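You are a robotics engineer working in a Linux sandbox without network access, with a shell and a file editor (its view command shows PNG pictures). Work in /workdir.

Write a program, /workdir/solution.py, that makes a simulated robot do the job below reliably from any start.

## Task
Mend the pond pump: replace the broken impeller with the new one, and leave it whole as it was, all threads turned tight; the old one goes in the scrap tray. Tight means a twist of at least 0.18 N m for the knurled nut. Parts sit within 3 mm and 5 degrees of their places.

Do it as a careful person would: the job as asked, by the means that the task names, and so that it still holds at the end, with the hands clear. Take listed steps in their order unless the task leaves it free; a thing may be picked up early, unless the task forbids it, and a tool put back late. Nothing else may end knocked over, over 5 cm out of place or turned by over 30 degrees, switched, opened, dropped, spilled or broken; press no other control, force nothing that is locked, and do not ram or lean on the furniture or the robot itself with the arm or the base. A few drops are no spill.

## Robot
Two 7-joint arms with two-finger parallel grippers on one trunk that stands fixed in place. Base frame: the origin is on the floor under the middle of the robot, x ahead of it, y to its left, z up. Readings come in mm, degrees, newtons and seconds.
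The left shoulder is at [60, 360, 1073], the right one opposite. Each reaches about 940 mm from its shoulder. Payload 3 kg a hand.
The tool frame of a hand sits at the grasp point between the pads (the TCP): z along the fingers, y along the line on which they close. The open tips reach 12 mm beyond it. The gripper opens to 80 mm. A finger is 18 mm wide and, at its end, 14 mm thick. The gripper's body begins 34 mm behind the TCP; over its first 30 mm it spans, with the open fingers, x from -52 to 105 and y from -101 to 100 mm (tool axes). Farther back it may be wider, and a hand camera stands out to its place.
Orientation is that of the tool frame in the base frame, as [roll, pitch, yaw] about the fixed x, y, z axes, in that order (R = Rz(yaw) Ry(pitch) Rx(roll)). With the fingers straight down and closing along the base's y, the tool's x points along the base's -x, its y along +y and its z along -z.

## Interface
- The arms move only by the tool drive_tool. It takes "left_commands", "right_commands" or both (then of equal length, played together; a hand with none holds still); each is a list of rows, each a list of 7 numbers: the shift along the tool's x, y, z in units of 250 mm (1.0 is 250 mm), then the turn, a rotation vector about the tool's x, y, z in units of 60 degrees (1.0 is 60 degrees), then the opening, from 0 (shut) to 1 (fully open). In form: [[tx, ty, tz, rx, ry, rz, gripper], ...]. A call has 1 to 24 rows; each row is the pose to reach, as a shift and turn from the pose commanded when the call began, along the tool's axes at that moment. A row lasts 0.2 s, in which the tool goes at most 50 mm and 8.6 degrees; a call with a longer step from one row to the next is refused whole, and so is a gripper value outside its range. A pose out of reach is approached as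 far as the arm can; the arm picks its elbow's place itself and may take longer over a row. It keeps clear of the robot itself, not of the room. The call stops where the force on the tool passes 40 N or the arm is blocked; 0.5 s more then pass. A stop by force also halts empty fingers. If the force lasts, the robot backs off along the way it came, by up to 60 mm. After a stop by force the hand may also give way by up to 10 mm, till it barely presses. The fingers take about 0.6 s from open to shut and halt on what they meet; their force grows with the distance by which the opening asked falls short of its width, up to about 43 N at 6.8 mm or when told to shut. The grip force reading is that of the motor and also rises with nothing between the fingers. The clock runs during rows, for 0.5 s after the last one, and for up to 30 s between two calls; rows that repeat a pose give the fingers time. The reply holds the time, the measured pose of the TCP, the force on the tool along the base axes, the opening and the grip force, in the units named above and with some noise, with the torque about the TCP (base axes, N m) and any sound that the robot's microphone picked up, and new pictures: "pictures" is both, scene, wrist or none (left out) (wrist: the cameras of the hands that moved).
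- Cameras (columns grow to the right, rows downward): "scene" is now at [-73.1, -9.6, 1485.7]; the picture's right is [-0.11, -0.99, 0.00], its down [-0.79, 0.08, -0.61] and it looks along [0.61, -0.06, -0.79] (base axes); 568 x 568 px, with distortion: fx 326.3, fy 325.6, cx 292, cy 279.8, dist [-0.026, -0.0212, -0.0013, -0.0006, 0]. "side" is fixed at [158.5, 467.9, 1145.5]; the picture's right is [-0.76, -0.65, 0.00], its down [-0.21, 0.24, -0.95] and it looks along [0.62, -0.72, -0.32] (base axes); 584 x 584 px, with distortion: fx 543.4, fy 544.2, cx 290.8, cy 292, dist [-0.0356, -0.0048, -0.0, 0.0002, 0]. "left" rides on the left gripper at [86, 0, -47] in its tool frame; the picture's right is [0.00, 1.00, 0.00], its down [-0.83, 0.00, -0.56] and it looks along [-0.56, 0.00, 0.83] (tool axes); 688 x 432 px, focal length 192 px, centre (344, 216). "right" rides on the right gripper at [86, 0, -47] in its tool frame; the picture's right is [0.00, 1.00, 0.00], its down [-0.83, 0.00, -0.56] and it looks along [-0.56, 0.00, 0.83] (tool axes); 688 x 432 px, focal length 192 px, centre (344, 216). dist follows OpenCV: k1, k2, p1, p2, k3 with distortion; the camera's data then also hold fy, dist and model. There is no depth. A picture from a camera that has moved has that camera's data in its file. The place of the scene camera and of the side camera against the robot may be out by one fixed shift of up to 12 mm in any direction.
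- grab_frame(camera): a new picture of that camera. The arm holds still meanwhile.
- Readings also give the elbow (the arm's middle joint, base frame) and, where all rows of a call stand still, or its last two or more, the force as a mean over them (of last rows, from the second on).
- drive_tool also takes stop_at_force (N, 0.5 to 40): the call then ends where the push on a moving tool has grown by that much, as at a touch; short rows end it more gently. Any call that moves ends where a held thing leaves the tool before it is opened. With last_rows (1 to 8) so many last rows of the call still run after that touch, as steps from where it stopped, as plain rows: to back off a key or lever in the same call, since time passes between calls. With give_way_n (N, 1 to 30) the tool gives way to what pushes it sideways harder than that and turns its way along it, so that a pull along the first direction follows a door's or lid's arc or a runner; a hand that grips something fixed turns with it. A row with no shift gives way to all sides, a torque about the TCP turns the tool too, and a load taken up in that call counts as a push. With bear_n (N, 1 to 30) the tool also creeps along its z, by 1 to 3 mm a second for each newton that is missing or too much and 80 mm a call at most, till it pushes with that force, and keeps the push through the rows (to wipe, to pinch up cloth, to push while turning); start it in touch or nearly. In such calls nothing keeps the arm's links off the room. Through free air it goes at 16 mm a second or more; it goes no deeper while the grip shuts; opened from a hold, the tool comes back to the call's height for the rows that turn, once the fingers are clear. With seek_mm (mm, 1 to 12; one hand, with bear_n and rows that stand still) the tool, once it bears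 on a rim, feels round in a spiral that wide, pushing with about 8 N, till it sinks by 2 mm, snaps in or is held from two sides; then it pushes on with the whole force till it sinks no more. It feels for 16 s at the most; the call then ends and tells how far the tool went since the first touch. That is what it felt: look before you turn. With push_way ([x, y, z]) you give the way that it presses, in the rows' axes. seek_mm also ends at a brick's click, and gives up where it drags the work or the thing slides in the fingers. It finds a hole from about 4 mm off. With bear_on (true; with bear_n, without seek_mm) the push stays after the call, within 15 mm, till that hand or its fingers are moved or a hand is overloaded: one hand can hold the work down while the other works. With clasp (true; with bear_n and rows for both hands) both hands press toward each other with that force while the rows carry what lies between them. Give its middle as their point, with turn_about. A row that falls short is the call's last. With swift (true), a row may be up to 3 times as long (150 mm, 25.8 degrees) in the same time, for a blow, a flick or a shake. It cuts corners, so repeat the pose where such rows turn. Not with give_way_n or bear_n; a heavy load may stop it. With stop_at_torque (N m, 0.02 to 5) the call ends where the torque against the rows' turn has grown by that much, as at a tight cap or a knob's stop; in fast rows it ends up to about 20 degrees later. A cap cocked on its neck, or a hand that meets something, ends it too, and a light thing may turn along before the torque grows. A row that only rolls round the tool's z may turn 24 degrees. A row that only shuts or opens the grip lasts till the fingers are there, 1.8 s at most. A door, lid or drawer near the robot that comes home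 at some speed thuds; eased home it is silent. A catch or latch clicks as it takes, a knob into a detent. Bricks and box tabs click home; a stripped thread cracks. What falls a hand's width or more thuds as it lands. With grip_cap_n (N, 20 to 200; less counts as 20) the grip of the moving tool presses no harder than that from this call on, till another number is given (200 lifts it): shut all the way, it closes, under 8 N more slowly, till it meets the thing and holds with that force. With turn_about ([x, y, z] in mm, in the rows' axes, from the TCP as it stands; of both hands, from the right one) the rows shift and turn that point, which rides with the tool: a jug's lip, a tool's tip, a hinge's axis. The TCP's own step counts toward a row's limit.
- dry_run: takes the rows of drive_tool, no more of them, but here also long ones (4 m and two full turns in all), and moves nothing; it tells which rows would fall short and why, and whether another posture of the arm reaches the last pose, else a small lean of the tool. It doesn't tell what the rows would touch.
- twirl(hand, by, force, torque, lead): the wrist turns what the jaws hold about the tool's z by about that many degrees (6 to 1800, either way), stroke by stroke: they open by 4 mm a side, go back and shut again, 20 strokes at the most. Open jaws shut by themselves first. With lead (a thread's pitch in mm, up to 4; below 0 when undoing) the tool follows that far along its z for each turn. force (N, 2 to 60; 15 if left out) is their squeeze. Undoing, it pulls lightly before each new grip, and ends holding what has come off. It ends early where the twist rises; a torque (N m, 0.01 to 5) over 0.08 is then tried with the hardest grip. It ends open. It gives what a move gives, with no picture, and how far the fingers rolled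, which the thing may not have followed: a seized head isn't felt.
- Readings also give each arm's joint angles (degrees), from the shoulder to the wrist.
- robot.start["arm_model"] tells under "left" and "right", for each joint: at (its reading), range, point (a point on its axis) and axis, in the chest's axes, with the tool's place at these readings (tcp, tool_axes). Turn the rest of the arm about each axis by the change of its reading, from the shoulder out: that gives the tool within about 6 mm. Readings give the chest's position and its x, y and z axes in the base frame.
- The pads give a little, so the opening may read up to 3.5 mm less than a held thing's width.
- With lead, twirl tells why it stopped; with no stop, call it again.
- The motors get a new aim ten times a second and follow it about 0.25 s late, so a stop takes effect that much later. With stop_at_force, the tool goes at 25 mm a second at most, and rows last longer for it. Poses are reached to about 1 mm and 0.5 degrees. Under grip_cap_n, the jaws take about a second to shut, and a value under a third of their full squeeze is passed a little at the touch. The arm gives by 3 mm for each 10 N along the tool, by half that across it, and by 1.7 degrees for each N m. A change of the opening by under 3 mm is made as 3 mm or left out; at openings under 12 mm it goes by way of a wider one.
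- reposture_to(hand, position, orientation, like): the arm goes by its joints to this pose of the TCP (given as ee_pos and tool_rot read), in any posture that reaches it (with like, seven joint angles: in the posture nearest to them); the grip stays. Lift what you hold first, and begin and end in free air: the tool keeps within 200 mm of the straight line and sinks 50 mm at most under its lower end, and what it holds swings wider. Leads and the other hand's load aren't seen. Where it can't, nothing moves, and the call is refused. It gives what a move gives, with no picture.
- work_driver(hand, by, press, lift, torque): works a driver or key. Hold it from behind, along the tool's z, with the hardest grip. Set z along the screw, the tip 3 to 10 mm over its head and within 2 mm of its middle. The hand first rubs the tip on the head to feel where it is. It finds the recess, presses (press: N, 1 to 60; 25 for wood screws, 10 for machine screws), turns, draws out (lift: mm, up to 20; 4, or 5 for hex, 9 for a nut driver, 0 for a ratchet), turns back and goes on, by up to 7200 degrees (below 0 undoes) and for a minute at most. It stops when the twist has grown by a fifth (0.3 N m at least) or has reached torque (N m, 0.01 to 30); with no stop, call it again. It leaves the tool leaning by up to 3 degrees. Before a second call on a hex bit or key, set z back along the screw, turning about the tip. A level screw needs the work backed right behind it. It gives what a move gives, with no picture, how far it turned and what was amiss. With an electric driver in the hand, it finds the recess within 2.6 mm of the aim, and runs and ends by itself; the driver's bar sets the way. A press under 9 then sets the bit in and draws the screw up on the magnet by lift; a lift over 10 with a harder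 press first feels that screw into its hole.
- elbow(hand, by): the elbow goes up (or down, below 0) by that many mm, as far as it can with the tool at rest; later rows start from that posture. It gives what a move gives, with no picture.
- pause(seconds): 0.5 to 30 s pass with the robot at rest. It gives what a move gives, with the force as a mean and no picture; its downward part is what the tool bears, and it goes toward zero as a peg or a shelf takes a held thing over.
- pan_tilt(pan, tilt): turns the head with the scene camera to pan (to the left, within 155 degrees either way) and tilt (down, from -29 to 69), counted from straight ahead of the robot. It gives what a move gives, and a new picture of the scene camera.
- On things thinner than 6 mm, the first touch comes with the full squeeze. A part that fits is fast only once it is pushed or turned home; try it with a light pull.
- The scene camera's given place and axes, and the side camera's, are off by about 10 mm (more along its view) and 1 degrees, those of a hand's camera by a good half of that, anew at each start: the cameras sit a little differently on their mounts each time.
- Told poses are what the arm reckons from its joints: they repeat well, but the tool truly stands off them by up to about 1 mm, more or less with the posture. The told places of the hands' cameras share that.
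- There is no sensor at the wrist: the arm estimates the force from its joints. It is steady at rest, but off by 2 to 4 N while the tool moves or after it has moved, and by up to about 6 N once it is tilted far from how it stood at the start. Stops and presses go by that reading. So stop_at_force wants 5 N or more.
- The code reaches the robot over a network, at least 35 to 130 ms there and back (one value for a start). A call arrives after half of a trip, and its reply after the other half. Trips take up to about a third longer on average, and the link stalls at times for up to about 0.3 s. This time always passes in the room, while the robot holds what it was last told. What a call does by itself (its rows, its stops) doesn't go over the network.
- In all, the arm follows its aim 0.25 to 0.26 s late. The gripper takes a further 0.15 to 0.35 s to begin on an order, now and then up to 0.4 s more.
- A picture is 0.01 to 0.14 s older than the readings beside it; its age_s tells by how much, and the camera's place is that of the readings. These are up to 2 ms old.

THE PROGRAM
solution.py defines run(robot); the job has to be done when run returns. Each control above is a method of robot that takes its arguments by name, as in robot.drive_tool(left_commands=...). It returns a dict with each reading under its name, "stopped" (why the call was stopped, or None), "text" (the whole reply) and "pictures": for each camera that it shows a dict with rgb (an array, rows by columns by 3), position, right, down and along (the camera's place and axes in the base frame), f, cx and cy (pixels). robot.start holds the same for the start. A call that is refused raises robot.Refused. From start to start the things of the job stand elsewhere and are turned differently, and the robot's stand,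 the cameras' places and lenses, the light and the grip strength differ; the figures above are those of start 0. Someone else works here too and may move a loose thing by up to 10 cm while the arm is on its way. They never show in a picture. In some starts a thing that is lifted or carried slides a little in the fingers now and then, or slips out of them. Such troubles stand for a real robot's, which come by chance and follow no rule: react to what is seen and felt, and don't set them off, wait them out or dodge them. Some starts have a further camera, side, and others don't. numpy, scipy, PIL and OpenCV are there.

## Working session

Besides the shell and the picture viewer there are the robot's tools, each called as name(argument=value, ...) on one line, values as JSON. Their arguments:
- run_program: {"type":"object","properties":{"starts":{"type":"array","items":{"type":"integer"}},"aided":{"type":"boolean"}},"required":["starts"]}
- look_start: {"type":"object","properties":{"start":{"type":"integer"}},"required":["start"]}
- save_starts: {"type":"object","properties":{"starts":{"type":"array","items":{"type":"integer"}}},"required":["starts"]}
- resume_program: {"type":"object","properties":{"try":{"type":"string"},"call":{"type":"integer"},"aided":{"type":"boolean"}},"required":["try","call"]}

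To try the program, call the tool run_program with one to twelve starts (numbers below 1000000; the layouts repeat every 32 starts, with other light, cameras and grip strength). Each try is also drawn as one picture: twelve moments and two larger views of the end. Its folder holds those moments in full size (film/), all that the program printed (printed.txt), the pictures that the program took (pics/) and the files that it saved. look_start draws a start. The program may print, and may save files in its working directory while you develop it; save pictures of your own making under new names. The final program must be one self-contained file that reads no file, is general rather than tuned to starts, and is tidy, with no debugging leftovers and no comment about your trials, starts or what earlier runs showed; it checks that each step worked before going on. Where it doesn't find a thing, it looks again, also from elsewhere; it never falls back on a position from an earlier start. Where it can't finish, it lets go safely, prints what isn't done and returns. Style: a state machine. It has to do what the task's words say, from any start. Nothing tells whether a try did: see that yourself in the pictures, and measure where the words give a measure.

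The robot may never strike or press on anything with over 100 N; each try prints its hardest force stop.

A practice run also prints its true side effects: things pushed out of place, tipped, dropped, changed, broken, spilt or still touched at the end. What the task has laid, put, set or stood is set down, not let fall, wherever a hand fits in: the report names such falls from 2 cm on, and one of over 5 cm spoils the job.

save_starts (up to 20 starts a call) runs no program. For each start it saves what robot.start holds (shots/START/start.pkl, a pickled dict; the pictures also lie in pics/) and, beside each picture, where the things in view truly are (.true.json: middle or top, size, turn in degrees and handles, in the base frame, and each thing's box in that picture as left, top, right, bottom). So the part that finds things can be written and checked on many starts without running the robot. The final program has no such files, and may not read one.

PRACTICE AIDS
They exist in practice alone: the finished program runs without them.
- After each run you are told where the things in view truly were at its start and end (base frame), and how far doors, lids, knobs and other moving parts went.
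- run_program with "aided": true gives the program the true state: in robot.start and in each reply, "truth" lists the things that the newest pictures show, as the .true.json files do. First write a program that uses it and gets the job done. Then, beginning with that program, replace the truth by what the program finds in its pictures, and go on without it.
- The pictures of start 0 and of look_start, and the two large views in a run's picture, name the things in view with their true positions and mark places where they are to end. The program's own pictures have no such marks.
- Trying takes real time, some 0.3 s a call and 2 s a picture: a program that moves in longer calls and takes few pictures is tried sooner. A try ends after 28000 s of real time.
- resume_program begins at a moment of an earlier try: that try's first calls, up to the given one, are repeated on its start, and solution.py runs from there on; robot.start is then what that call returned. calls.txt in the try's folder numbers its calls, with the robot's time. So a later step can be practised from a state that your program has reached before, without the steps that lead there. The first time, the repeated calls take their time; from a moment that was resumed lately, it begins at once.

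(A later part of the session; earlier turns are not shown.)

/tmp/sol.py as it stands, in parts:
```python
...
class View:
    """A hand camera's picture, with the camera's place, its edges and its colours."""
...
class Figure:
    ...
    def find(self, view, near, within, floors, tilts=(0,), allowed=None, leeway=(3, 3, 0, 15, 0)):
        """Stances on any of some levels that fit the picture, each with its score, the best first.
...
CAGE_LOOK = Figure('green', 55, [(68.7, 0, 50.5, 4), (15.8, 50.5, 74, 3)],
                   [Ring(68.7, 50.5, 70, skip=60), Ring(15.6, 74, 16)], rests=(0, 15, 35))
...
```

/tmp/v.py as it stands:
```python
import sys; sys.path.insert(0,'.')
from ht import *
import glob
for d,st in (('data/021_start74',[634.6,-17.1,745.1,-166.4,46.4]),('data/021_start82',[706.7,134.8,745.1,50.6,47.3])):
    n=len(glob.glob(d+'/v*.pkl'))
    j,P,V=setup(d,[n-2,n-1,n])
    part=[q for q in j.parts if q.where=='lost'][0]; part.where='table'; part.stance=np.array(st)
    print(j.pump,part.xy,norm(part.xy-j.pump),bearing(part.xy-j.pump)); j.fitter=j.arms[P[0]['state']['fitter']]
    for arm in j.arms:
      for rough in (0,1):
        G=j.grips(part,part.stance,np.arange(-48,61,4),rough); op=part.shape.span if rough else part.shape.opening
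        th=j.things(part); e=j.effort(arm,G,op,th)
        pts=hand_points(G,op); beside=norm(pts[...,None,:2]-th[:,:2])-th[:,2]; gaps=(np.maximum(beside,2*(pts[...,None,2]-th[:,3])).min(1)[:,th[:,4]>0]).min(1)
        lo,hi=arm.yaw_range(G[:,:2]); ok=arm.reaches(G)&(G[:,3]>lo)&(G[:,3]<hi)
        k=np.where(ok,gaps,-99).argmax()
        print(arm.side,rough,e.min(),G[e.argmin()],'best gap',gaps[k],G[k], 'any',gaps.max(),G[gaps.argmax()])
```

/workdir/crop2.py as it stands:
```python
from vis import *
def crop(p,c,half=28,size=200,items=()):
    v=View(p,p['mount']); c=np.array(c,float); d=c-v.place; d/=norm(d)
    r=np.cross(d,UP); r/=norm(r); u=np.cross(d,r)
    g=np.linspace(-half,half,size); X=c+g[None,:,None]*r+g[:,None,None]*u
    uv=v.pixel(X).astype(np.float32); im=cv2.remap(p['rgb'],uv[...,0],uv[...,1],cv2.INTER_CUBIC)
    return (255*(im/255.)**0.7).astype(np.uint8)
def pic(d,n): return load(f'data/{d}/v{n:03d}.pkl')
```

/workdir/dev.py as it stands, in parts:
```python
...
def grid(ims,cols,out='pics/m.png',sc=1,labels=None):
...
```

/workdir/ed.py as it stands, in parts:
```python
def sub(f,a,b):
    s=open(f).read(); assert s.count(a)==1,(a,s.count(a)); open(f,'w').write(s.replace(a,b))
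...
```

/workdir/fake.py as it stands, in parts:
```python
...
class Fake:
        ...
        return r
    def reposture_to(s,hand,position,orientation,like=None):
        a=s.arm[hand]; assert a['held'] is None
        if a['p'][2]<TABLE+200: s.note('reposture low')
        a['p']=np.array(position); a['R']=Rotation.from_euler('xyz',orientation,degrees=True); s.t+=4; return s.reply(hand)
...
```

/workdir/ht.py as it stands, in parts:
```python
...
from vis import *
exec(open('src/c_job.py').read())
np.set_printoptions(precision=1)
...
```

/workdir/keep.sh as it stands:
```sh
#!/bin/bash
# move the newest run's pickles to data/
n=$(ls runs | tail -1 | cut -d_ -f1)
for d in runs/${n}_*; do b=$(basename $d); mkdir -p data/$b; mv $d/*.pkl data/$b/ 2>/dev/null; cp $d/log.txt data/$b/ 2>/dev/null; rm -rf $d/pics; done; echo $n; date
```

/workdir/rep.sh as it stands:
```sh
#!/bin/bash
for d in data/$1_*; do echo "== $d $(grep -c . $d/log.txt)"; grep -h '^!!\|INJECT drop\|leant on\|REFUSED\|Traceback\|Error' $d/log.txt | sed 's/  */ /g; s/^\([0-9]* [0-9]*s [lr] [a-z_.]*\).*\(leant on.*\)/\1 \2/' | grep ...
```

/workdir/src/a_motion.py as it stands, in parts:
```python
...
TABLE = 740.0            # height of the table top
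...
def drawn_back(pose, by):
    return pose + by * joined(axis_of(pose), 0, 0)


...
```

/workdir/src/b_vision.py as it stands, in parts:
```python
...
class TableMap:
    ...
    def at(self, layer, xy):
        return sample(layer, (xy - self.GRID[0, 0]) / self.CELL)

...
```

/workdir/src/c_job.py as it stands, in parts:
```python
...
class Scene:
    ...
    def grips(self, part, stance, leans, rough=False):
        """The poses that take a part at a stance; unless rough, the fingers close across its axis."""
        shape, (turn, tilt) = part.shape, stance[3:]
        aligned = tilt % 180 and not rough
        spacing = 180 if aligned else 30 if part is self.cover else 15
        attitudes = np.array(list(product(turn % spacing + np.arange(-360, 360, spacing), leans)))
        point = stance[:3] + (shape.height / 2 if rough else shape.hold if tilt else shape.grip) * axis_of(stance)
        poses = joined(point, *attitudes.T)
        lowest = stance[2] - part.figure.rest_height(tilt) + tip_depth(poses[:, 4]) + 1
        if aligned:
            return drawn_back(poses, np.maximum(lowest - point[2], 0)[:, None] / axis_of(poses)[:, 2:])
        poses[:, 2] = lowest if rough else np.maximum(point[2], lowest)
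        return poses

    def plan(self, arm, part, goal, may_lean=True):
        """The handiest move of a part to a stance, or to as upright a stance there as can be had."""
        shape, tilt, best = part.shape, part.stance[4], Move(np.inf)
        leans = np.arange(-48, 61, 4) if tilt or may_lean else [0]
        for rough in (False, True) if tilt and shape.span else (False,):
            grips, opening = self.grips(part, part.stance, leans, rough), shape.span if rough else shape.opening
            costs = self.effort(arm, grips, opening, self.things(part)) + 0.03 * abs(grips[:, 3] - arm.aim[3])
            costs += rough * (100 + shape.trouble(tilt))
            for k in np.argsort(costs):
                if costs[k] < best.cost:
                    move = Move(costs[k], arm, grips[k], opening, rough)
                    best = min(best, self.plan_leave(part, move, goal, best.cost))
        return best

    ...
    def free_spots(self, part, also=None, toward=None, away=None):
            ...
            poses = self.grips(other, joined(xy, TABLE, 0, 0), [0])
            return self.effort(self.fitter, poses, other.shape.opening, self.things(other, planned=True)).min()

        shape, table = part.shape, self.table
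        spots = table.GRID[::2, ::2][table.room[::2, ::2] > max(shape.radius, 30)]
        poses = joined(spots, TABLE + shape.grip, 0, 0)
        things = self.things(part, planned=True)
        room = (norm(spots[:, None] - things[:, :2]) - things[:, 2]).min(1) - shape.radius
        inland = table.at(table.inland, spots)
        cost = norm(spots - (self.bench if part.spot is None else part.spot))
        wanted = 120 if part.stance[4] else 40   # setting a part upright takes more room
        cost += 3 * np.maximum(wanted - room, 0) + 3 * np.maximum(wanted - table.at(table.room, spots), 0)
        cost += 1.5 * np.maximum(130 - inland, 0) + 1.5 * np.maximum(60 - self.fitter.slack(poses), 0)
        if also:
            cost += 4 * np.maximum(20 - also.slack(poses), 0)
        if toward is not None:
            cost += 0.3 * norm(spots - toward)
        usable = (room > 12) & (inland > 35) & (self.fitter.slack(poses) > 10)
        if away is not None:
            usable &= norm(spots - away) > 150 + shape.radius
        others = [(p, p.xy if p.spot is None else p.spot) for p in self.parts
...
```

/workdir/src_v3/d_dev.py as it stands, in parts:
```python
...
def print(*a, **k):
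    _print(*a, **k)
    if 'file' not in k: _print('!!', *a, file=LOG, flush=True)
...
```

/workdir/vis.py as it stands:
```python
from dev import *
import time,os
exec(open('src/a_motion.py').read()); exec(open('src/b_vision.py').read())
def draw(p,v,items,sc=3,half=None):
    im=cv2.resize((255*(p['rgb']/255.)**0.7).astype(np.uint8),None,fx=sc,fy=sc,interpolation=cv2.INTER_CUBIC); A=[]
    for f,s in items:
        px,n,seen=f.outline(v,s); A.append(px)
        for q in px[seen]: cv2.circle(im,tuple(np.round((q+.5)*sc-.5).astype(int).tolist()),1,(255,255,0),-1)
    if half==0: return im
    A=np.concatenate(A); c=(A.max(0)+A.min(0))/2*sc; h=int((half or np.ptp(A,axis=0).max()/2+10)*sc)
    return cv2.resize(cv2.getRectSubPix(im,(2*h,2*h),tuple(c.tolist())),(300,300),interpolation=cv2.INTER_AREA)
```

```bash
cd /workdir && cat > /tmp/e.py <<'EOF'
import sys; sys.path.insert(0,'.')
from ed import *
A,B,C='src/a_motion.py','src/b_vision.py','src/c_job.py'
sub(C,'''        poses[:, 2] = lowest if rough else np.maximum(point[2], lowest)
''','''        poses = drawn_back(poses, 9 * rough)   # a rough grip is with the very tips
        poses[:, 2] = lowest if rough else np.maximum(point[2], lowest)
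''')
sub(C,"if tilt and shape.span else (False,):","if tilt and shape.span and goal[2] == TABLE else (False,):")
sub(C,'''        cost += 3 * np.maximum(wanted - room, 0) + 3 * np.maximum(wanted - table.at(table.room, spots), 0)
''','''        cost += 3 * np.maximum(wanted - room, 0) + 3 * np.maximum(wanted - bare, 0)
        cost += 12 * np.maximum(shape.radius + 12 - bare, 0)
''')
sub(C,"        inland = table.at(table.inland, spots)\n","        bare, inland = table.at(table.room, spots), table.at(table.inland, spots)\n")
EOF
python3 /tmp/e.py; python3 /tmp/v.py | cut -c1-120; ./ff.sh 0 32 0 | tail -12;  cat /tmp/f1.txt /tmp/f2.txt | awk '/^[0-9]/{printf "%s:%s ",$1,$3}'; echo; ./ff.sh 32 64 0.2 | grep 'FAIL\|OK$' | cut -c1-200
```

```text
[681.8  41.7] [626.2 -19.1] 82.45704388817536 -132.44133048948444
left 0 inf [ 623.6  -19.8  755.7 -346.4  -48. ] best gap -11.33552379542774 [ 625.4  -19.3  755.4 -166.4   20. ] any -11
left 1 292.80985664447087 [ 624.8  -22.2  756.  -136.4   36. ] best gap 3.8741325015984955 [ 623.   -23.9  754.8 -136.4 
right 0 inf [ 623.6  -19.8  755.7 -346.4  -48. ] best gap -11.335523795427832 [625.4 -19.3 755.4 193.6  20. ] any -11.33
right 1 306.5325891250631 [625.2 -21.8 756.   43.6 -32. ] best gap 2.1711221665375007 [624.4 -22.5 756.   43.6 -40. ] an
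[709.2  58.4] [712.3 141.6] 83.22102257451593 87.89676983121602
left 0 inf [ 710.6  139.5  755.7 -309.4  -48. ] best gap -12.08733767545121 [ 712.8  142.2  755.3 -129.4  -20. ] any -12
left 1 304.20547198836476 [711.5 144.8 756.   80.6  36. ] best gap 3.5222231435623996 [711.9 147.3 754.7  80.6  60. ] an
right 0 inf [ 710.6  139.5  755.7 -309.4  -48. ] best gap -34.81348248873664 [712.  141.2 755.   50.6 -16. ] any -12.087
right 1 inf [ 704.   139.   755.7 -354.4  -48. ] best gap -21.447085429611377 [704.2 142.6 755.4 155.6  52. ] any 4.1217
21 OK 480 calls 68 pics 973s cpu 10
      hand hits board @new_in.install.set_aside.pick.reach_round
      hand hits board @new_in.install.set_aside.pick.reach_round.creep
      hand hits board @new_in.install.set_aside.pick.shut_on.jaws
32 OK
0:454 1:452 2:472 3:474 4:452 5:436 6:453 7:480 8:480 9:483 10:452 11:447 12:452 13:452 14:453 15:451 16:455 17:471 18:471 19:473 20:472 21:480 22:482 23:451 24:455 25:440 26:451 27:454 28:452 29:475 30:440 31:454 
41 FAIL 535 calls 122 pics 1108s cpu 20
45 FAIL 249 calls 66 pics 538s cpu 7
56 FAIL 263 calls 84 pics 580s cpu 7
60 FAIL 323 calls 143 pics 730s cpu 6
28 OK
```

```bash
cd /workdir && cat /tmp/f1.txt /tmp/f2.txt | awk '/^[0-9]+ /{p=($2=="FAIL")} p' | grep -v 'slipped out\|Not done' | cut -c1-160; grep -n 'def drop' -A14 fake.py | cut -c1-220; cat dbg3.py | cut -c1-200
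```

```text
41 FAIL 535 calls 122 pics 1108s cpu 20
      (moved cage to [728.7 546.9 740.  -41.6   0. ]) @nuts_off.unscrew.stroke.jaws
      (slip new to [ 807.8  250.1  740.  -116.3    0. ]) @new_in.install.bring_over.travel
      (slip nut to [798.8  -4.4 756.6 -73.8 180. ]) @nuts_on.install.bring_over.travel
      (slip nut to [744.3 221.3 745.1  30.   47. ]) @nuts_on.install.bring_over.travel
      Trying to turn the nuts tight: the fingers missed the knurled nut.
45 FAIL 249 calls 66 pics 538s cpu 7
      (moved cage to [726.1 525.7 740.  -20.5   0. ]) @nuts_off.unscrew.reach_round_nut.reach_round.creep
      (slip old to [893.4 -71.7 749.6  60.8  70. ]) @old_out.put.bring_over.travel.creep
      Trying to put the broken impeller in the tray: the broken impeller is out of reach.
56 FAIL 263 calls 84 pics 580s cpu 7
      (moved new to [949.  154.6 784.2 -95.2 125. ]) @survey
      (slip nut to [ 679.4   -1.6  756.6 -121.4  180. ]) @nuts_off.lift.rise
      (slip nut to [607.7  64.2 752.5   1.4  90. ]) @tidy_up.set_aside.put.bring_over.travel
      (slip old to [ 805.9 -337.5  784.2   63.1  125. ]) @old_out.put.bring_over.travel
      Trying to seat the new impeller: the new impeller is out of reach.
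60 FAIL 323 calls 143 pics 730s cpu 6
      (slip cage to [680.7 243.4 740.   33.    0. ]) @cage_off.put.bring_over.travel
      (moved new to [ 830.8  494.9  749.6 -169.    70. ]) @tidy_up.set_aside.pick.reach_round.creep
      cage hits new @tidy_up.set_aside.put.bring_over.travel
      cage hits new @tidy_up.set_aside.put.feel_down.rise
      Trying to seat the new impeller: the new impeller is not where it was.
      Trying to seat the new impeller: the new impeller is not to be found.
63:    def drop(s,q,far):
64-        t=q.st; tilt=(s.rng.choice(q.fig.rests) if q.shape in(NUT,IMPELLER) else 0) if far else 0 if t[4]<18 else min(q.fig.rests[1:],key=lambda r:abs(r-t[4]))
65-        for k in range(200):
66-            xy=t[:2]+s.rng.normal(size=2)*(far+k); q.set([*xy,0,s.rng.uniform(-180,180) if far else t[3],tilt])
67-            if not far or all(s.inland(c)>25 and norm(c-s.pump)>70+r and norm(c-s.tray)>80+r and norm(c-s.board)>55+r and all(norm(c-o.p[:2])>o.shape.radius+r for o in s.parts if o is not q) for c,r in [(np.array(b[:2
68-        z,q.where=s.floor(q); q.p[2]=z
69-        if not far and t[2]-z>12: s.note(f'{q.name} let fall {t[2]-z:.0f}')
70-    def drive_tool(s,left_commands=None,right_commands=None,pictures=None,stop_at_force=None,grip_cap_n=None,bear_n=None,seek_mm=None,**k):
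71-        h='left' if left_commands else 'right'; rows=np.array(left_commands or right_commands); a=s.arm[h]; assert 1<=len(rows)<=24 and np.isfinite(rows).all()
72-        p0,R0=a['p'].copy(),a['R']; poses=[(p0+R0.apply(r[:3]*250),R0*Rotation.from_rotvec(r[3:6]*60,degrees=True)) for r in rows]
73-        for (p,R),(q,S) in zip([(p0,R0)]+poses,poses):
74-            w=(R.inv()*S).as_rotvec(degrees=True)
75-            if norm(p-q)>50 or norm(w)>(24.01 if norm(w[:2])<0.01 and norm(p-q)<1.01 else 8.6): s.note('REFUSED step'); raise s.Refused('step')
76-        s.t+=0.7; text=''; a['F']=a['T']=0; arm=s.job.arms[h=='right']
77-        for (p,R),row in zip(poses,rows):
import sys,io,contextlib,traceback
import fake; from fake import *
def go(n,slip=0.2):
    W=fake.W=Fake(n,slip,False); W.job=j=Job(W); L=[]
    fs=Job.free_spot
    def f(s,part,also=None,toward=None):
        o=fs(s,part,also,toward)
        if also and also is not s.fitter: L.append(f'{part.name[:3]} {o[:2]} {also.side[0]} slack {also.slack(raised(o,64)):.0f}/{s.fitter.slack(raised(o,64)):.0f}')
        return o
    Job.free_spot=f
    with contextlib.redirect_stdout(io.StringIO()): j.run()
    Job.free_spot=fs
    if L: print(n,'pump',j.pump,'bench',j.bench,'tray',j.tray,[(p.name[-6:],p.xy.round().tolist()) for p in j.parts if p.where=='table'],list(dict.fromkeys(L)))
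for n in eval(sys.argv[1]): go(n,float(sys.argv[2]))
```

```bash
cd /workdir && cat src/[a-d]_*.py > solution.py
```

```text
(no output)
```

run_program(starts=[119,120,124,125,127,114,116,106,117,99,105,121])

```text
start 119: the program ran to its end; ended at 1022 s after 485 calls; force stops 0; side effects: none; picture: runs/022_start119/film.png
truly, at the start (base frame, mm): pump housing middle [765.0, 193.0, 783.0], turned -72.0 degrees; new impeller middle [590.0, 468.0, 774.0], turned -4.0 degrees; pump cover middle [749.0, 195.0, 826.0], turned -72.0 degrees; knurled nut middle [765.0, 147.0, 824.0], turned -72.0 degrees; knurled nut middle [699.0, 206.0, 824.0], turned -72.0 degrees; strainer cage middle [749.0, 195.0, 840.0], turned -72.0 degrees; scrap tray top [808.0, -57.0, 744.0], turned -77.0 degrees; scrap tray middle [808.0, -57.0, 755.0], turned -77.0 degrees; parts board middle [688.0, 459.0, 753.0], turned -77.0 degrees
truly, at the end (base frame, mm): pump housing middle [764.0, 194.0, 783.0], turned -73.0 degrees; new impeller middle [748.0, 197.0, 796.0], turned -5.0 degrees; pump cover middle [748.0, 196.0, 826.0], turned -74.0 degrees; knurled nut middle [698.0, 208.0, 824.0], turned -88.0 degrees; strainer cage middle [748.0, 196.0, 840.0], turned -76.0 degrees; broken impeller middle [811.0, -62.0, 778.0], turned -72.0 degrees; scrap tray top [808.0, -57.0, 744.0], turned -77.0 degrees
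Trying to press the cage on: the strainer cage slipped out of the fingers.
The pump is mended.

start 120: the program ran to its end; ended at 915 s after 483 calls; force stops 0; side effects: none; picture: runs/022_start120/film.png
truly, at the start (base frame, mm): pump housing middle [673.0, -83.0, 783.0], turned -63.0 degrees; new impeller middle [905.0, 136.0, 774.0], turned -86.0 degrees; pump cover middle [657.0, -83.0, 826.0], turned -63.0 degrees; knurled nut middle [685.0, -41.0, 824.0], turned -63.0 degrees; knurled nut middle [606.0, -80.0, 824.0], turned -63.0 degrees; strainer cage middle [657.0, -83.0, 840.0], turned -63.0 degrees; scrap tray top [716.0, -386.0, 744.0], turned -102.0 degrees; scrap tray middle [716.0, -386.0, 755.0], turned -102.0 degrees; parts board middle [825.0, 133.0, 753.0], turned -102.0 degrees
truly, at the end (base frame, mm): pump housing middle [673.0, -83.0, 783.0], turned -63.0 degrees; new impeller middle [656.0, -83.0, 796.0], turned -86.0 degrees; pump cover middle [657.0, -83.0, 826.0], turned -63.0 degrees; knurled nut middle [679.0, -129.0, 824.0], turned -132.0 degrees; knurled nut middle [684.0, -41.0, 824.0], turned -145.0 degrees; knurled nut middle [605.0, -80.0, 824.0], turned 125.0 degrees; strainer cage middle [656.0, -83.0, 840.0], turned -64.0 degrees; broken impeller middle [719.0, -388.0, 778.0], turned -63.0 degrees; scrap tray top [716.0, -386.0, 744.0], turned -102.0 degrees
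The pump is mended.

start 124: the program ran to its end; ended at 981 s after 483 calls; force stops 0; side effects: none; picture: runs/022_start124/film.png
truly, at the start (base frame, mm): pump housing middle [760.0, 113.0, 783.0], turned -93.0 degrees; new impeller middle [818.0, 386.0, 774.0], turned 129.0 degrees; pump cover middle [746.0, 120.0, 826.0], turned -93.0 degrees; knurled nut middle [792.0, 143.0, 824.0], turned -93.0 degrees; knurled nut middle [704.0, 149.0, 824.0], turned -93.0 degrees; strainer cage middle [746.0, 120.0, 840.0], turned -93.0 degrees; scrap tray top [752.0, -135.0, 744.0], turned -92.0 degrees; scrap tray middle [752.0, -135.0, 755.0], turned -92.0 degrees; parts board middle [806.0, 327.0, 753.0], turned -76.0 degrees
truly, at the end (base frame, mm): pump housing middle [759.0, 113.0, 783.0], turned -93.0 degrees; new impeller middle [745.0, 122.0, 796.0], turned 160.0 degrees; pump cover middle [745.0, 121.0, 826.0], turned -94.0 degrees; knurled nut middle [790.0, 144.0, 824.0], turned -132.0 degrees; knurled nut middle [702.0, 149.0, 824.0], turned -143.0 degrees; strainer cage middle [744.0, 121.0, 840.0], turned -93.0 degrees; broken impeller middle [755.0, -136.0, 778.0], turned -93.0 degrees; scrap tray top [752.0, -135.0, 744.0], turned -92.0 degrees
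The pump is mended.

start 125: the program ran to its end; ended at 1003 s after 499 calls; force stops 0; side effects: none; picture: runs/022_start125/film.png
truly, at the start (base frame, mm): pump housing middle [727.0, -15.0, 783.0], turned -132.0 degrees; new impeller middle [676.0, 265.0, 774.0], turned 101.0 degrees; pump cover middle [721.0, 0.0, 826.0], turned -132.0 degrees; knurled nut middle [687.0, -38.0, 824.0], turned -132.0 degrees; knurled nut middle [705.0, 48.0, 824.0], turned -132.0 degrees; strainer cage middle [721.0, 0.0, 840.0], turned -132.0 degrees; scrap tray top [810.0, -249.0, 744.0], turned -88.0 degrees; parts board middle [796.0, 281.0, 753.0], turned -88.0 degrees; scrap tray middle [810.0, -249.0, 755.0], turned -88.0 degrees
truly, at the end (base frame, mm): pump housing middle [725.0, -18.0, 783.0], turned -132.0 degrees; new impeller middle [719.0, -3.0, 796.0], turned 102.0 degrees; pump cover middle [719.0, -2.0, 826.0], turned -132.0 degrees; knurled nut middle [684.0, -41.0, 824.0], turned 79.0 degrees; knurled nut middle [703.0, 45.0, 824.0], turned 135.0 degrees; strainer cage middle [719.0, -3.0, 840.0], turned -132.0 degrees; broken impeller middle [814.0, -251.0, 778.0], turned -133.0 degrees; scrap tray top [810.0, -249.0, 744.0], turned -88.0 degrees
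The pump is mended.

start 127: the program ran to its end; ended at 1686 s after 581 calls; force stops 0; side effects: none; picture: runs/022_start127/film.png
truly, at the start (base frame, mm): pump housing middle [720.0, -103.0, 783.0], turned -78.0 degrees; new impeller middle [706.0, 135.0, 774.0], turned 127.0 degrees; pump cover middle [704.0, -100.0, 826.0], turned -78.0 degrees; knurled nut middle [742.0, -66.0, 824.0], turned -78.0 degrees; knurled nut middle [656.0, -83.0, 824.0], turned -78.0 degrees; strainer cage middle [704.0, -99.0, 840.0], turned -78.0 degrees; scrap tray top [730.0, -410.0, 744.0], turned -104.0 degrees; scrap tray middle [730.0, -410.0, 755.0], turned -104.0 degrees
truly, at the end (base frame, mm): pump housing middle [719.0, -104.0, 783.0], turned -79.0 degrees; new impeller middle [703.0, -100.0, 796.0], turned 126.0 degrees; pump cover middle [704.0, -100.0, 826.0], turned -78.0 degrees; knurled nut middle [741.0, -66.0, 824.0], turned -82.0 degrees; strainer cage middle [703.0, -100.0, 840.0], turned -74.0 degrees; broken impeller middle [734.0, -413.0, 778.0], turned -78.0 degrees; scrap tray top [730.0, -410.0, 744.0], turned -104.0 degrees
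Trying to turn the nuts tight: the knurled nut slipped out of the fingers.
Trying to turn the nuts tight: the knurled nut is not to be found.
Trying to turn the nuts tight: the knurled nut does not keep still.
The pump is mended.

start 114: the program ran to its end; ended at 971 s after 510 calls; force stops 0; side effects: none; picture: runs/022_start114/film.png
truly, at the start (base frame, mm): pump housing middle [778.0, 31.0, 783.0], turned -74.0 degrees; new impeller middle [714.0, 220.0, 774.0], turned 118.0 degrees; pump cover middle [763.0, 34.0, 826.0], turned -74.0 degrees; knurled nut middle [798.0, 70.0, 824.0], turned -74.0 degrees; knurled nut middle [713.0, 46.0, 824.0], turned -74.0 degrees; strainer cage middle [762.0, 34.0, 840.0], turned -74.0 degrees; scrap tray top [763.0, -221.0, 744.0], turned -100.0 degrees; scrap tray middle [763.0, -221.0, 755.0], turned -100.0 degrees
truly, at the end (base frame, mm): pump housing middle [774.0, 33.0, 783.0], turned -74.0 degrees; new impeller middle [759.0, 35.0, 796.0], turned 125.0 degrees; pump cover middle [759.0, 35.0, 826.0], turned -74.0 degrees; knurled nut middle [794.0, 72.0, 824.0], turned -76.0 degrees; knurled nut middle [709.0, 48.0, 824.0], turned -132.0 degrees; strainer cage middle [758.0, 36.0, 840.0], turned -74.0 degrees; broken impeller middle [766.0, -222.0, 778.0], turned -81.0 degrees; scrap tray top [763.0, -221.0, 744.0], turned -100.0 degrees
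The pump is mended.

start 116: the program ran to its end; ended at 1061 s after 518 calls; force stops 0; side effects: none; picture: runs/022_start116/film.png
truly, at the start (base frame, mm): pump housing middle [791.0, 48.0, 783.0], turned -158.0 degrees; new impeller middle [836.0, 355.0, 774.0], turned 127.0 degrees; pump cover middle [792.0, 64.0, 826.0], turned -158.0 degrees; knurled nut middle [745.0, 44.0, 824.0], turned -158.0 degrees; knurled nut middle [799.0, 114.0, 824.0], turned -158.0 degrees; strainer cage middle [792.0, 64.0, 840.0], turned -158.0 degrees; scrap tray top [799.0, -260.0, 744.0], turned -89.0 degrees; parts board middle [786.0, 270.0, 753.0], turned -89.0 degrees; scrap tray middle [799.0, -260.0, 755.0], turned -89.0 degrees
truly, at the end (base frame, mm): pump housing middle [788.0, 48.0, 783.0], turned -157.0 degrees; new impeller middle [789.0, 65.0, 796.0], turned 127.0 degrees; pump cover middle [790.0, 64.0, 826.0], turned -157.0 degrees; knurled nut middle [742.0, 44.0, 824.0], turned -179.0 degrees; knurled nut middle [795.0, 115.0, 824.0], turned 104.0 degrees; strainer cage middle [789.0, 64.0, 840.0], turned -157.0 degrees; broken impeller middle [803.0, -265.0, 765.0], turned -121.0 degrees; scrap tray top [799.0, -260.0, 744.0], turned -89.0 degrees
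Trying to put the broken impeller in the tray: the broken impeller is not where it was.
The pump is mended.

start 106: the program ran to its end; ended at 1004 s after 478 calls; force stops 0; side effects: none; picture: runs/022_start106/film.png
truly, at the start (base frame, mm): pump housing middle [697.0, 31.0, 783.0], turned -98.0 degrees; new impeller middle [735.0, 272.0, 774.0], turned -94.0 degrees; pump cover middle [684.0, 40.0, 826.0], turned -98.0 degrees; knurled nut middle [644.0, 72.0, 824.0], turned -98.0 degrees; strainer cage middle [684.0, 40.0, 840.0], turned -98.0 degrees; scrap tray top [759.0, -237.0, 744.0], turned -90.0 degrees; parts board middle [704.0, 209.0, 753.0], turned -89.0 degrees; scrap tray middle [759.0, -237.0, 755.0], turned -90.0 degrees
truly, at the end (base frame, mm): pump housing middle [697.0, 33.0, 783.0], turned -98.0 degrees; new impeller middle [684.0, 42.0, 796.0], turned -101.0 degrees; pump cover middle [684.0, 42.0, 826.0], turned -99.0 degrees; knurled nut middle [731.0, 60.0, 824.0], turned 141.0 degrees; knurled nut middle [643.0, 73.0, 824.0], turned -131.0 degrees; strainer cage middle [683.0, 42.0, 840.0], turned -98.0 degrees; broken impeller middle [765.0, -236.0, 778.0], turned -98.0 degrees; scrap tray top [759.0, -237.0, 744.0], turned -90.0 degrees
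Trying to seat the new impeller: the new impeller slipped out of the fingers.
The pump is mended.

start 117: the program ran to its end; ended at 1023 s after 505 calls; force stops 0; side effects: none; picture: runs/022_start117/film.png
truly, at the start (base frame, mm): pump housing middle [725.0, 217.0, 783.0], turned -46.0 degrees; new impeller middle [553.0, 486.0, 765.0], turned -120.0 degrees; pump cover middle [710.0, 212.0, 826.0], turned -46.0 degrees; knurled nut middle [724.0, 261.0, 824.0], turned -46.0 degrees; knurled nut middle [660.0, 200.0, 824.0], turned -46.0 degrees; strainer cage middle [710.0, 212.0, 840.0], turned -46.0 degrees; scrap tray top [829.0, -29.0, 744.0], turned -78.0 degrees; parts board middle [661.0, 515.0, 753.0], turned -71.0 degrees; scrap tray middle [829.0, -29.0, 755.0], turned -78.0 degrees
truly, at the end (base frame, mm): pump housing middle [724.0, 218.0, 783.0], turned -45.0 degrees; new impeller middle [709.0, 213.0, 796.0], turned 115.0 degrees; pump cover middle [709.0, 212.0, 826.0], turned -45.0 degrees; knurled nut middle [722.0, 262.0, 824.0], turned 177.0 degrees; knurled nut middle [659.0, 200.0, 824.0], turned -93.0 degrees; strainer cage middle [708.0, 213.0, 840.0], turned -46.0 degrees; broken impeller middle [833.0, -30.0, 778.0], turned -45.0 degrees; scrap tray top [829.0, -29.0, 744.0], turned -78.0 degrees
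The pump is mended.

start 99: the program ran to its end; ended at 1026 s after 508 calls; force stops 0; side effects: none; picture: runs/022_start99/film.png
truly, at the start (base frame, mm): pump housing middle [772.0, -51.0, 783.0], turned -60.0 degrees; new impeller middle [845.0, 107.0, 774.0], turned -157.0 degrees; pump cover middle [756.0, -52.0, 826.0], turned -60.0 degrees; knurled nut middle [781.0, -8.0, 824.0], turned -60.0 degrees; knurled nut middle [705.0, -52.0, 824.0], turned -60.0 degrees; strainer cage middle [756.0, -52.0, 840.0], turned -60.0 degrees; scrap tray top [807.0, -290.0, 744.0], turned -100.0 degrees; scrap tray middle [807.0, -290.0, 755.0], turned -100.0 degrees; parts board middle [900.0, 232.0, 753.0], turned -100.0 degrees
truly, at the end (base frame, mm): pump housing middle [769.0, -52.0, 783.0], turned -61.0 degrees; new impeller middle [753.0, -53.0, 796.0], turned -158.0 degrees; pump cover middle [754.0, -53.0, 826.0], turned -61.0 degrees; knurled nut middle [779.0, -10.0, 824.0], turned -147.0 degrees; knurled nut middle [702.0, -53.0, 824.0], turned -76.0 degrees; strainer cage middle [753.0, -54.0, 840.0], turned -60.0 degrees; broken impeller middle [810.0, -292.0, 778.0], turned -60.0 degrees; scrap tray top [807.0, -290.0, 744.0], turned -100.0 degrees
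The pump is mended.

start 105: the program ran to its end; ended at 993 s after 502 calls; force stops 0; side effects: none; picture: runs/022_start105/film.png
truly, at the start (base frame, mm): pump housing middle [782.0, 120.0, 783.0], turned -98.0 degrees; new impeller middle [882.0, 368.0, 774.0], turned -44.0 degrees; pump cover middle [768.0, 129.0, 826.0], turned -98.0 degrees; knurled nut middle [761.0, 79.0, 824.0], turned -98.0 degrees; knurled nut middle [728.0, 160.0, 824.0], turned -98.0 degrees; strainer cage middle [768.0, 129.0, 840.0], turned -98.0 degrees; scrap tray top [818.0, -118.0, 744.0], turned -89.0 degrees; scrap tray middle [818.0, -118.0, 755.0], turned -89.0 degrees; parts board middle [804.0, 412.0, 753.0], turned -89.0 degrees
truly, at the end (base frame, mm): pump housing middle [778.0, 121.0, 783.0], turned -98.0 degrees; new impeller middle [764.0, 130.0, 796.0], turned -43.0 degrees; pump cover middle [765.0, 130.0, 826.0], turned -98.0 degrees; knurled nut middle [757.0, 79.0, 824.0], turned 164.0 degrees; knurled nut middle [724.0, 161.0, 824.0], turned -141.0 degrees; strainer cage middle [764.0, 130.0, 840.0], turned -97.0 degrees; broken impeller middle [822.0, -122.0, 778.0], turned -98.0 degrees; scrap tray top [818.0, -118.0, 744.0], turned -89.0 degrees
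The pump is mended.

start 121: the program ran to its end; ended at 243 s after 112 calls; force stops 0; side effects: none; picture: runs/022_start121/film.png
truly, at the start (base frame, mm): pump housing middle [739.0, 339.0, 783.0], turned -73.0 degrees; new impeller middle [602.0, 574.0, 774.0], turned -52.0 degrees; pump cover middle [723.0, 341.0, 826.0], turned -73.0 degrees; knurled nut middle [758.0, 378.0, 824.0], turned -73.0 degrees; knurled nut middle [673.0, 353.0, 824.0], turned -73.0 degrees; strainer cage middle [723.0, 341.0, 840.0], turned -73.0 degrees; scrap tray top [785.0, 15.0, 744.0], turned -81.0 degrees; parts board middle [703.0, 538.0, 753.0], turned -81.0 degrees
truly, at the end (base frame, mm): pump housing middle [739.0, 339.0, 783.0], turned -73.0 degrees; new impeller middle [602.0, 574.0, 774.0], turned -52.0 degrees; pump cover middle [723.0, 341.0, 826.0], turned -73.0 degrees; knurled nut middle [738.0, 292.0, 824.0], turned -73.0 degrees; knurled nut middle [758.0, 378.0, 824.0], turned -73.0 degrees; knurled nut middle [673.0, 353.0, 824.0], turned -73.0 degrees; strainer cage middle [723.0, 341.0, 840.0], turned -73.0 degrees; scrap tray top [785.0, 15.0, 744.0], turned -81.0 degrees
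Trying to find the pump, the new impeller and the tray: the pump is not to be seen.
Trying to find the pump, the new impeller and the tray: the pump is not to be seen.
Trying to find the pump, the new impeller and the tray: the pump is not to be seen.
Trying to find the pump, the new impeller and the tray: the pump is not to be seen.
Trying to find the pump, the new impeller and the tray: the pump is not to be seen.
Trying to find the pump, the new impeller and the tray: the pump is not to be seen.
Trying to find the pump, the new impeller and the tray: the pump is not to be seen.
Trying to find the pump, the new impeller and the tray: the pump is not to be seen.
Not done: find the pump, the new impeller and the tray; take the cage off; draw the pump within reach; undo the nuts; take the cover off; put the broken impeller in the tray; seat the new impeller; seat the cover; turn the nuts tight; slide the pump back to its place; press the cage on
```

```bash
cd /workdir && ./keep.sh; cat src/[a-c]_*.py > solution.py; ./rep.sh 022 xxxx; head -60 data/022_start121/log.txt | sed 's/  */ /g' | cut -c1-210
```

```text
022
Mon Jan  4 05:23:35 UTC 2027
== data/022_start105 741
  1 !! The pump is mended.
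== data/022_start106 730
  1 !! Trying to seat the new impeller: the new impeller slipped out of the fingers.
  1 !! The pump is mended.
== data/022_start114 735
  1 !! The pump is mended.
== data/022_start116 764
  1 !! Trying to put the broken impeller in the tray: the broken impeller is not where it was.
  1 !! The pump is mended.
== data/022_start117 740
  1 !! The pump is mended.
== data/022_start119 720
  1 !! Trying to press the cage on: the strainer cage slipped out of the fingers.
  1 !! The pump is mended.
== data/022_start120 702
  1 !! The pump is mended.
== data/022_start121 257
  8 !! Trying to find the pump, the new impeller and the tray: the pump is not to be seen.
  1 !! Not done: find the pump, the new impeller and the tray; take the cage off; draw the pump within reach; undo the nuts; take the cover off; put the broken impell
== data/022_start124 705
  1 !! The pump is mended.
== data/022_start125 730
  1 !! The pump is mended.
== data/022_start127 1007
  1 !! Trying to turn the nuts tight: the knurled nut slipped out of the fingers.
  1 !! Trying to turn the nuts tight: the knurled nut is not to be found.
  1 !! Trying to turn the nuts tight: the knurled nut does not keep still.
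  1 !! The pump is mended.
== data/022_start99 743
  1 !! The pump is mended.
===== survey after call 0
1 2s l survey.unwind [ 439.6 312.8 1109.8 -6.8 -18. ] F [-1.6 1.1 -0.3] T -0.19 g 80.0 q [ 6.8 -41.7 0.3 156.2 0.2 47.4 0.1]
2 3s l survey [ 440.1 312.9 1109.6 -6.8 -17.9] F [-1.2 0.6 -0.1] T -0.15 g 80.0
 pic 1 
3 5s r survey.unwind [ 440.4 -313.7 1109.7 6.9 -18. ] F [ 1.5 -0.7 -0.8] T 0.07 g 80.0 q [ 6.9 -41.5 0.2 156.2 -0.1 47.4 0.1]
4 6s r survey [ 439.9 -313. 1110.2 7. -18. ] F [ 1.8 -0.6 -1. ] T -0.02 g 80.0
 pic 2 
 = find green 0.83[739.3 335.8 788.3 0. 0. ] 0.83[743.8 336.2 785.6 0. 0. ] 0.82[745.9 336.4 784.4 0. 0. ]
 = find green 0.83[735.2 357.2 807.4 0. 0. ] 0.83[729.8 347.3 810.9 0. 0. ] 0.82[740.4 366.5 804.3 0. 0. ]
5 8s r survey.find_pump.unwind [ 379.1 -343.6 1059.8 2.9 0.1] F [ 1.8 -0.9 1.2] T 0.02 g 80.0 q [ 2.9 -41.7 0. 158.1 0.2 63.7 -0.1]
6 10s l survey.find_pump.use.unwind [596. 164.9 989.9 -19.8 -0. ] F [-0.9 1.1 0.7] T -0.05 g 80.0 q [ 18.4 9. 1.7 119.7 -0.7 51.3 0.8]
7 12s l survey.find_pump.look_round.look.travel [ 735.7 356.8 1008.7 -0.6 -0.1] F [-0.7 0. -0.1] T -0.1 g 80.0
 pic 3 
 = find green 0.89[737.5 339.8 780.5 0. 0. ] 0.50[727.2 344.1 795.5 0. 0. ]
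8 14s l survey.calibrate.look_round.look.travel [739.8 399.4 970.6 3. -0. ] F [ 0. -0.8 -1.2] T 0.06 g 80.0
 pic 4 
 = find green 0.49[734.9 347.4 788.6 0. 0. ] 0.46[729.7 345.8 789.7 0. 0. ] 0.36[720.8 345.8 800.4 0. 0. ]
9 16s l survey.calibrate.look_round.look.travel [735.6 279.3 972.3 -6.8 -0.1] F [-0.3 1.1 -0.8] T -0.03 g 80.0
 pic 5 
 = find green 0.48[725.3 328.7 795.9 0. 0. ] 0.46[723.4 327.5 798.6 0. 0. ] 0.45[723.1 326.6 799.6 0. 0. ]
10 19s l survey.calibrate.look_round.look.travel [737.4 339.7 921.6 73.3 0.3] F [ 0.8 0.4 -0.3] T -0.07 g 80.0
 pic 6 
11 21s l survey.calibrate.look_round.look.travel [737.2 339.4 921.9 -46.4 -0.4] F [ 1. 0.2 -0.7] T -0.19 g 80.0
 pic 7 
12 24s l survey.calibrate.look_round.look.travel [ 737.4 339.9 921.4 -166.5 -0.1] F [ 1.2 -1.3 -0.7] T -0.06 g 80.0
 pic 8 
 = find green 0.37[721.1 348.6 788.8 0. 0. ] 0.32[730.6 344.5 790.2 0. 0. ] 0.30[735.7 339.6 799.3 0. 0. ]
 = find green 0.35[727.4 349.6 798.3 0. 0. ] 0.34[722.7 339.3 791.2 0. 0. ] 0.32[723.5 352.1 800.8 0. 0. ]
 = find green 0.34[717. 346.1 790.9 0. 0. ] 0.32[720. 332.7 793. 0. 0. ] 0.30[725.4 351.8 799.3 0. 0. ]
!! Trying to find the pump, the new impeller and the tray: the pump is not to be seen.
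===== survey after call 12
13 29s l survey.rest.travel [594.9 165.3 991. -20. -0.1] F [ 0. 0.6 -0.5] T -0.01 g 80.0
14 31s l survey.rest.unwind [ 379.2 343.2 1059.7 -3. 0.1] F [ 1.5 -0.4 0.4] T -0.11 g 80.0 q [ 3. -41.7 0.1 158.1 0. 63.6 0. ]
15 32s r survey.unwind [ 439.9 -313.2 1109.6 7.1 -18. ] F [ 1.1 -2. -1.4] T 0.07 g 80.0 q [ 6.9 -41.6 0.1 156.2 0.3 47.5 -0.4]
16 33s r survey [ 439.8 -313. 1109.7 7.2 -18.2] F [ 1.5 -1.1 -1.6] T 0.05 g 80.0
 pic 9 
17 35s l survey.unwind [ 440.8 313.4 1110.1 -6.9 -17.8] F [-0.8 1.4 -0.9] T -0.25 g 80.0 q [ 6.8 -41.4 0.2 155.9 0.2 47.7 -0.1]
18 36s l survey [ 440.6 313.4 1110.1 -6.9 -17.9] F [-0.8 1.1 -0.6] T -0.25 g 80.0
 pic 10 
 = find green 0.83[737.5 361.3 806.4 0. 0. ] 0.83[728.4 344.9 812.1 0. 0. ] 0.81[724.5 337.8 814.5 0. 0. ]
 = find green 0.82[737.7 335.5 789.4 0. 0. ] 0.82[743.8 336.2 785.6 0. 0. ] 0.82[746.4 336.4 784.2 0. 0. ]
19 38s r survey.find_pump.unwind [ 379.5 -343.2 1059.6 2.8 0.1] F [ 1.2 0.1 -0.6] T 0.04 g 80.0 q [ 3. -41.6 0.1 158.1 0. 63.6 0.2]
20 40s l survey.find_pump.use.unwind [595.6 164.8 989.4 -19.8 -0.2] F [-0.7 0.7 -0.1] T -0.12 g 80.0 q [ 17.9 8.9 2.1 119.9 -0.1 51. 0.3]
21 42s l survey.find_pump.look_round.look.travel [ 737.9 361.4 1011.3 -0.1 0.3] F [ 0.1 -1.5 -1. ] T -0.04 g 80.0
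 pic 11 
 = find green 0.88[737.7 340.2 780.5 0. 0. ] 0.50[727. 342.4 795.8 0. 0. ]
22 44s l survey.calibrate.look_round.look.travel [739.7 399.9 972.7 3.3 0.1] F [ 1.1 -1.5 -1. ] T 0.02 g 80.0
 pic 12 
 = find green 0.51[734.9 346.6 787.4 0. 0. ] 0.47[731.1 345.5 788.1 0. 0. ] 0.43[728.9 346.7 790.8 0. 0. ]
23 46s l survey.calibrate.look_round.look.travel [736. 279.7 972.7 -6.8 0. ] F [ 0.9 0.7 -1.2] T -0.04 g 80.0
 pic 13 
 = find green 0.47[730. 331.5 790.7 0. 0. ] 0.45[724.3 328.2 797.6 0. 0. ] 0.42[724.1 334.1 795.1 0. 0. ]
24 49s l survey.calibrate.look_round.look.travel [737.9 340.3 922.3 73.4 -0.2] F [ 0.9 -0.5 -1.2] T 0.0 g 80.0
 pic 14 
25 52s l survey.calibrate.look_round.look.travel [738.1 340.4 922.3 -46.8 0.3] F [0.2 0. 0.2] T 0.0 g 80.0
 pic 15 
26 54s l survey.calibrate.look_round.look.travel [ 738.6 339.8 921.6 -166.7 -0.1] F [ 0.9 -1. -0.6] T 0.04 g 80.0
 pic 16 
 = find green 0.33[719.8 346.5 791.1 0. 0. ] 0.30[729.9 343.5 791. 0. 0. ] 0.27[735.3 337.1 800. 0. 0. ]
 = find green 0.43[730.6 339.5 788.6 0. 0. ] 0.37[725.3 343.2 792.3 0. 0. ] 0.32[721.4 341.5 793. 0. 0. ]
```

```bash
cd /workdir && cat > /tmp/v.py <<'EOF'
import sys; sys.path.insert(0,'.')
from crop2 import *
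P=[pic('022_start121',n) for n in (3,4,5,6,7,8)]
print({k:v for k,v in P[0].items() if k not in('rgb','png','state','read')})
I=[]
for p in P:
    v=View(p); F=CAGE_LOOK.find(v,np.array([723,341]),80,np.arange(760,830,6),leeway=(4,4,4,0,0)); print(p['position'],F[0])
    I.append(draw(p,v,[(CAGE_LOOK,F[0][1])],1,0))
grid(I[:4],2)
EOF
python3 /tmp/v.py; grep -h '= calibrate' data/0[12]*/log.txt | sed 's/.*calibrate *\[//; s/\].*//' | python3 -c "
import sys,numpy as np
A=np.array([eval(l) for l in sys.stdin]); print(len(A),A.mean(0).round(2),A.std(0).round(2),abs(A).max(0))"
```

```text
{'position': array([ 656.5,  358.2, 1046.7]), 'right': array([ 0.01,  1.  , -0.01]), 'down': array([ 0.83, -0.01,  0.56]), 'along': array([ 0.56, -0.01, -0.83]), 'f': 191.5, 'cx': 344.0, 'cy': 216.0, 'age_s': 0.027, 'cam': 'left', 'tag': 'survey.find_pump.look_round.look.travel', 'truth': None, 'mount': None, 'call': 7, 'target': None, 'file': 'data/022_start121/v003.pkl'}
[ 656.5  358.2 1046.7] (0.8897373520537566, array([737.55, 339.84, 780.48,   0.  ,   0.  ]))
[ 660.7  396.  1008.4] (0.879929710124708, array([737.68, 341.53, 780.44,   0.  ,   0.  ]))
[ 656.9  289.1 1010.2] (0.9039158312109394, array([737.58, 338.7 , 779.07,   0.  ,   0.  ]))
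[714.3 264.1 959.9] (0.8735019900881159, array([727.06, 355.84, 780.  ,   0.  ,   0.  ]))
[682.9 397.4 959.2] (0.8980439841502911, array([732.48, 330.05, 780.19,   0.  ,   0.  ]))
[814.6 358.  959.1] (0.8348388604224338, array([707.13, 337.98, 779.92,   0.  ,   0.  ]))
102 [-1.25  0.34 -0.53  0.    0.02 -0.07] [4.   3.45 6.75 0.31 0.36 0.33] [ 8.88  9.44 17.18  0.83  0.91  1.04]
```

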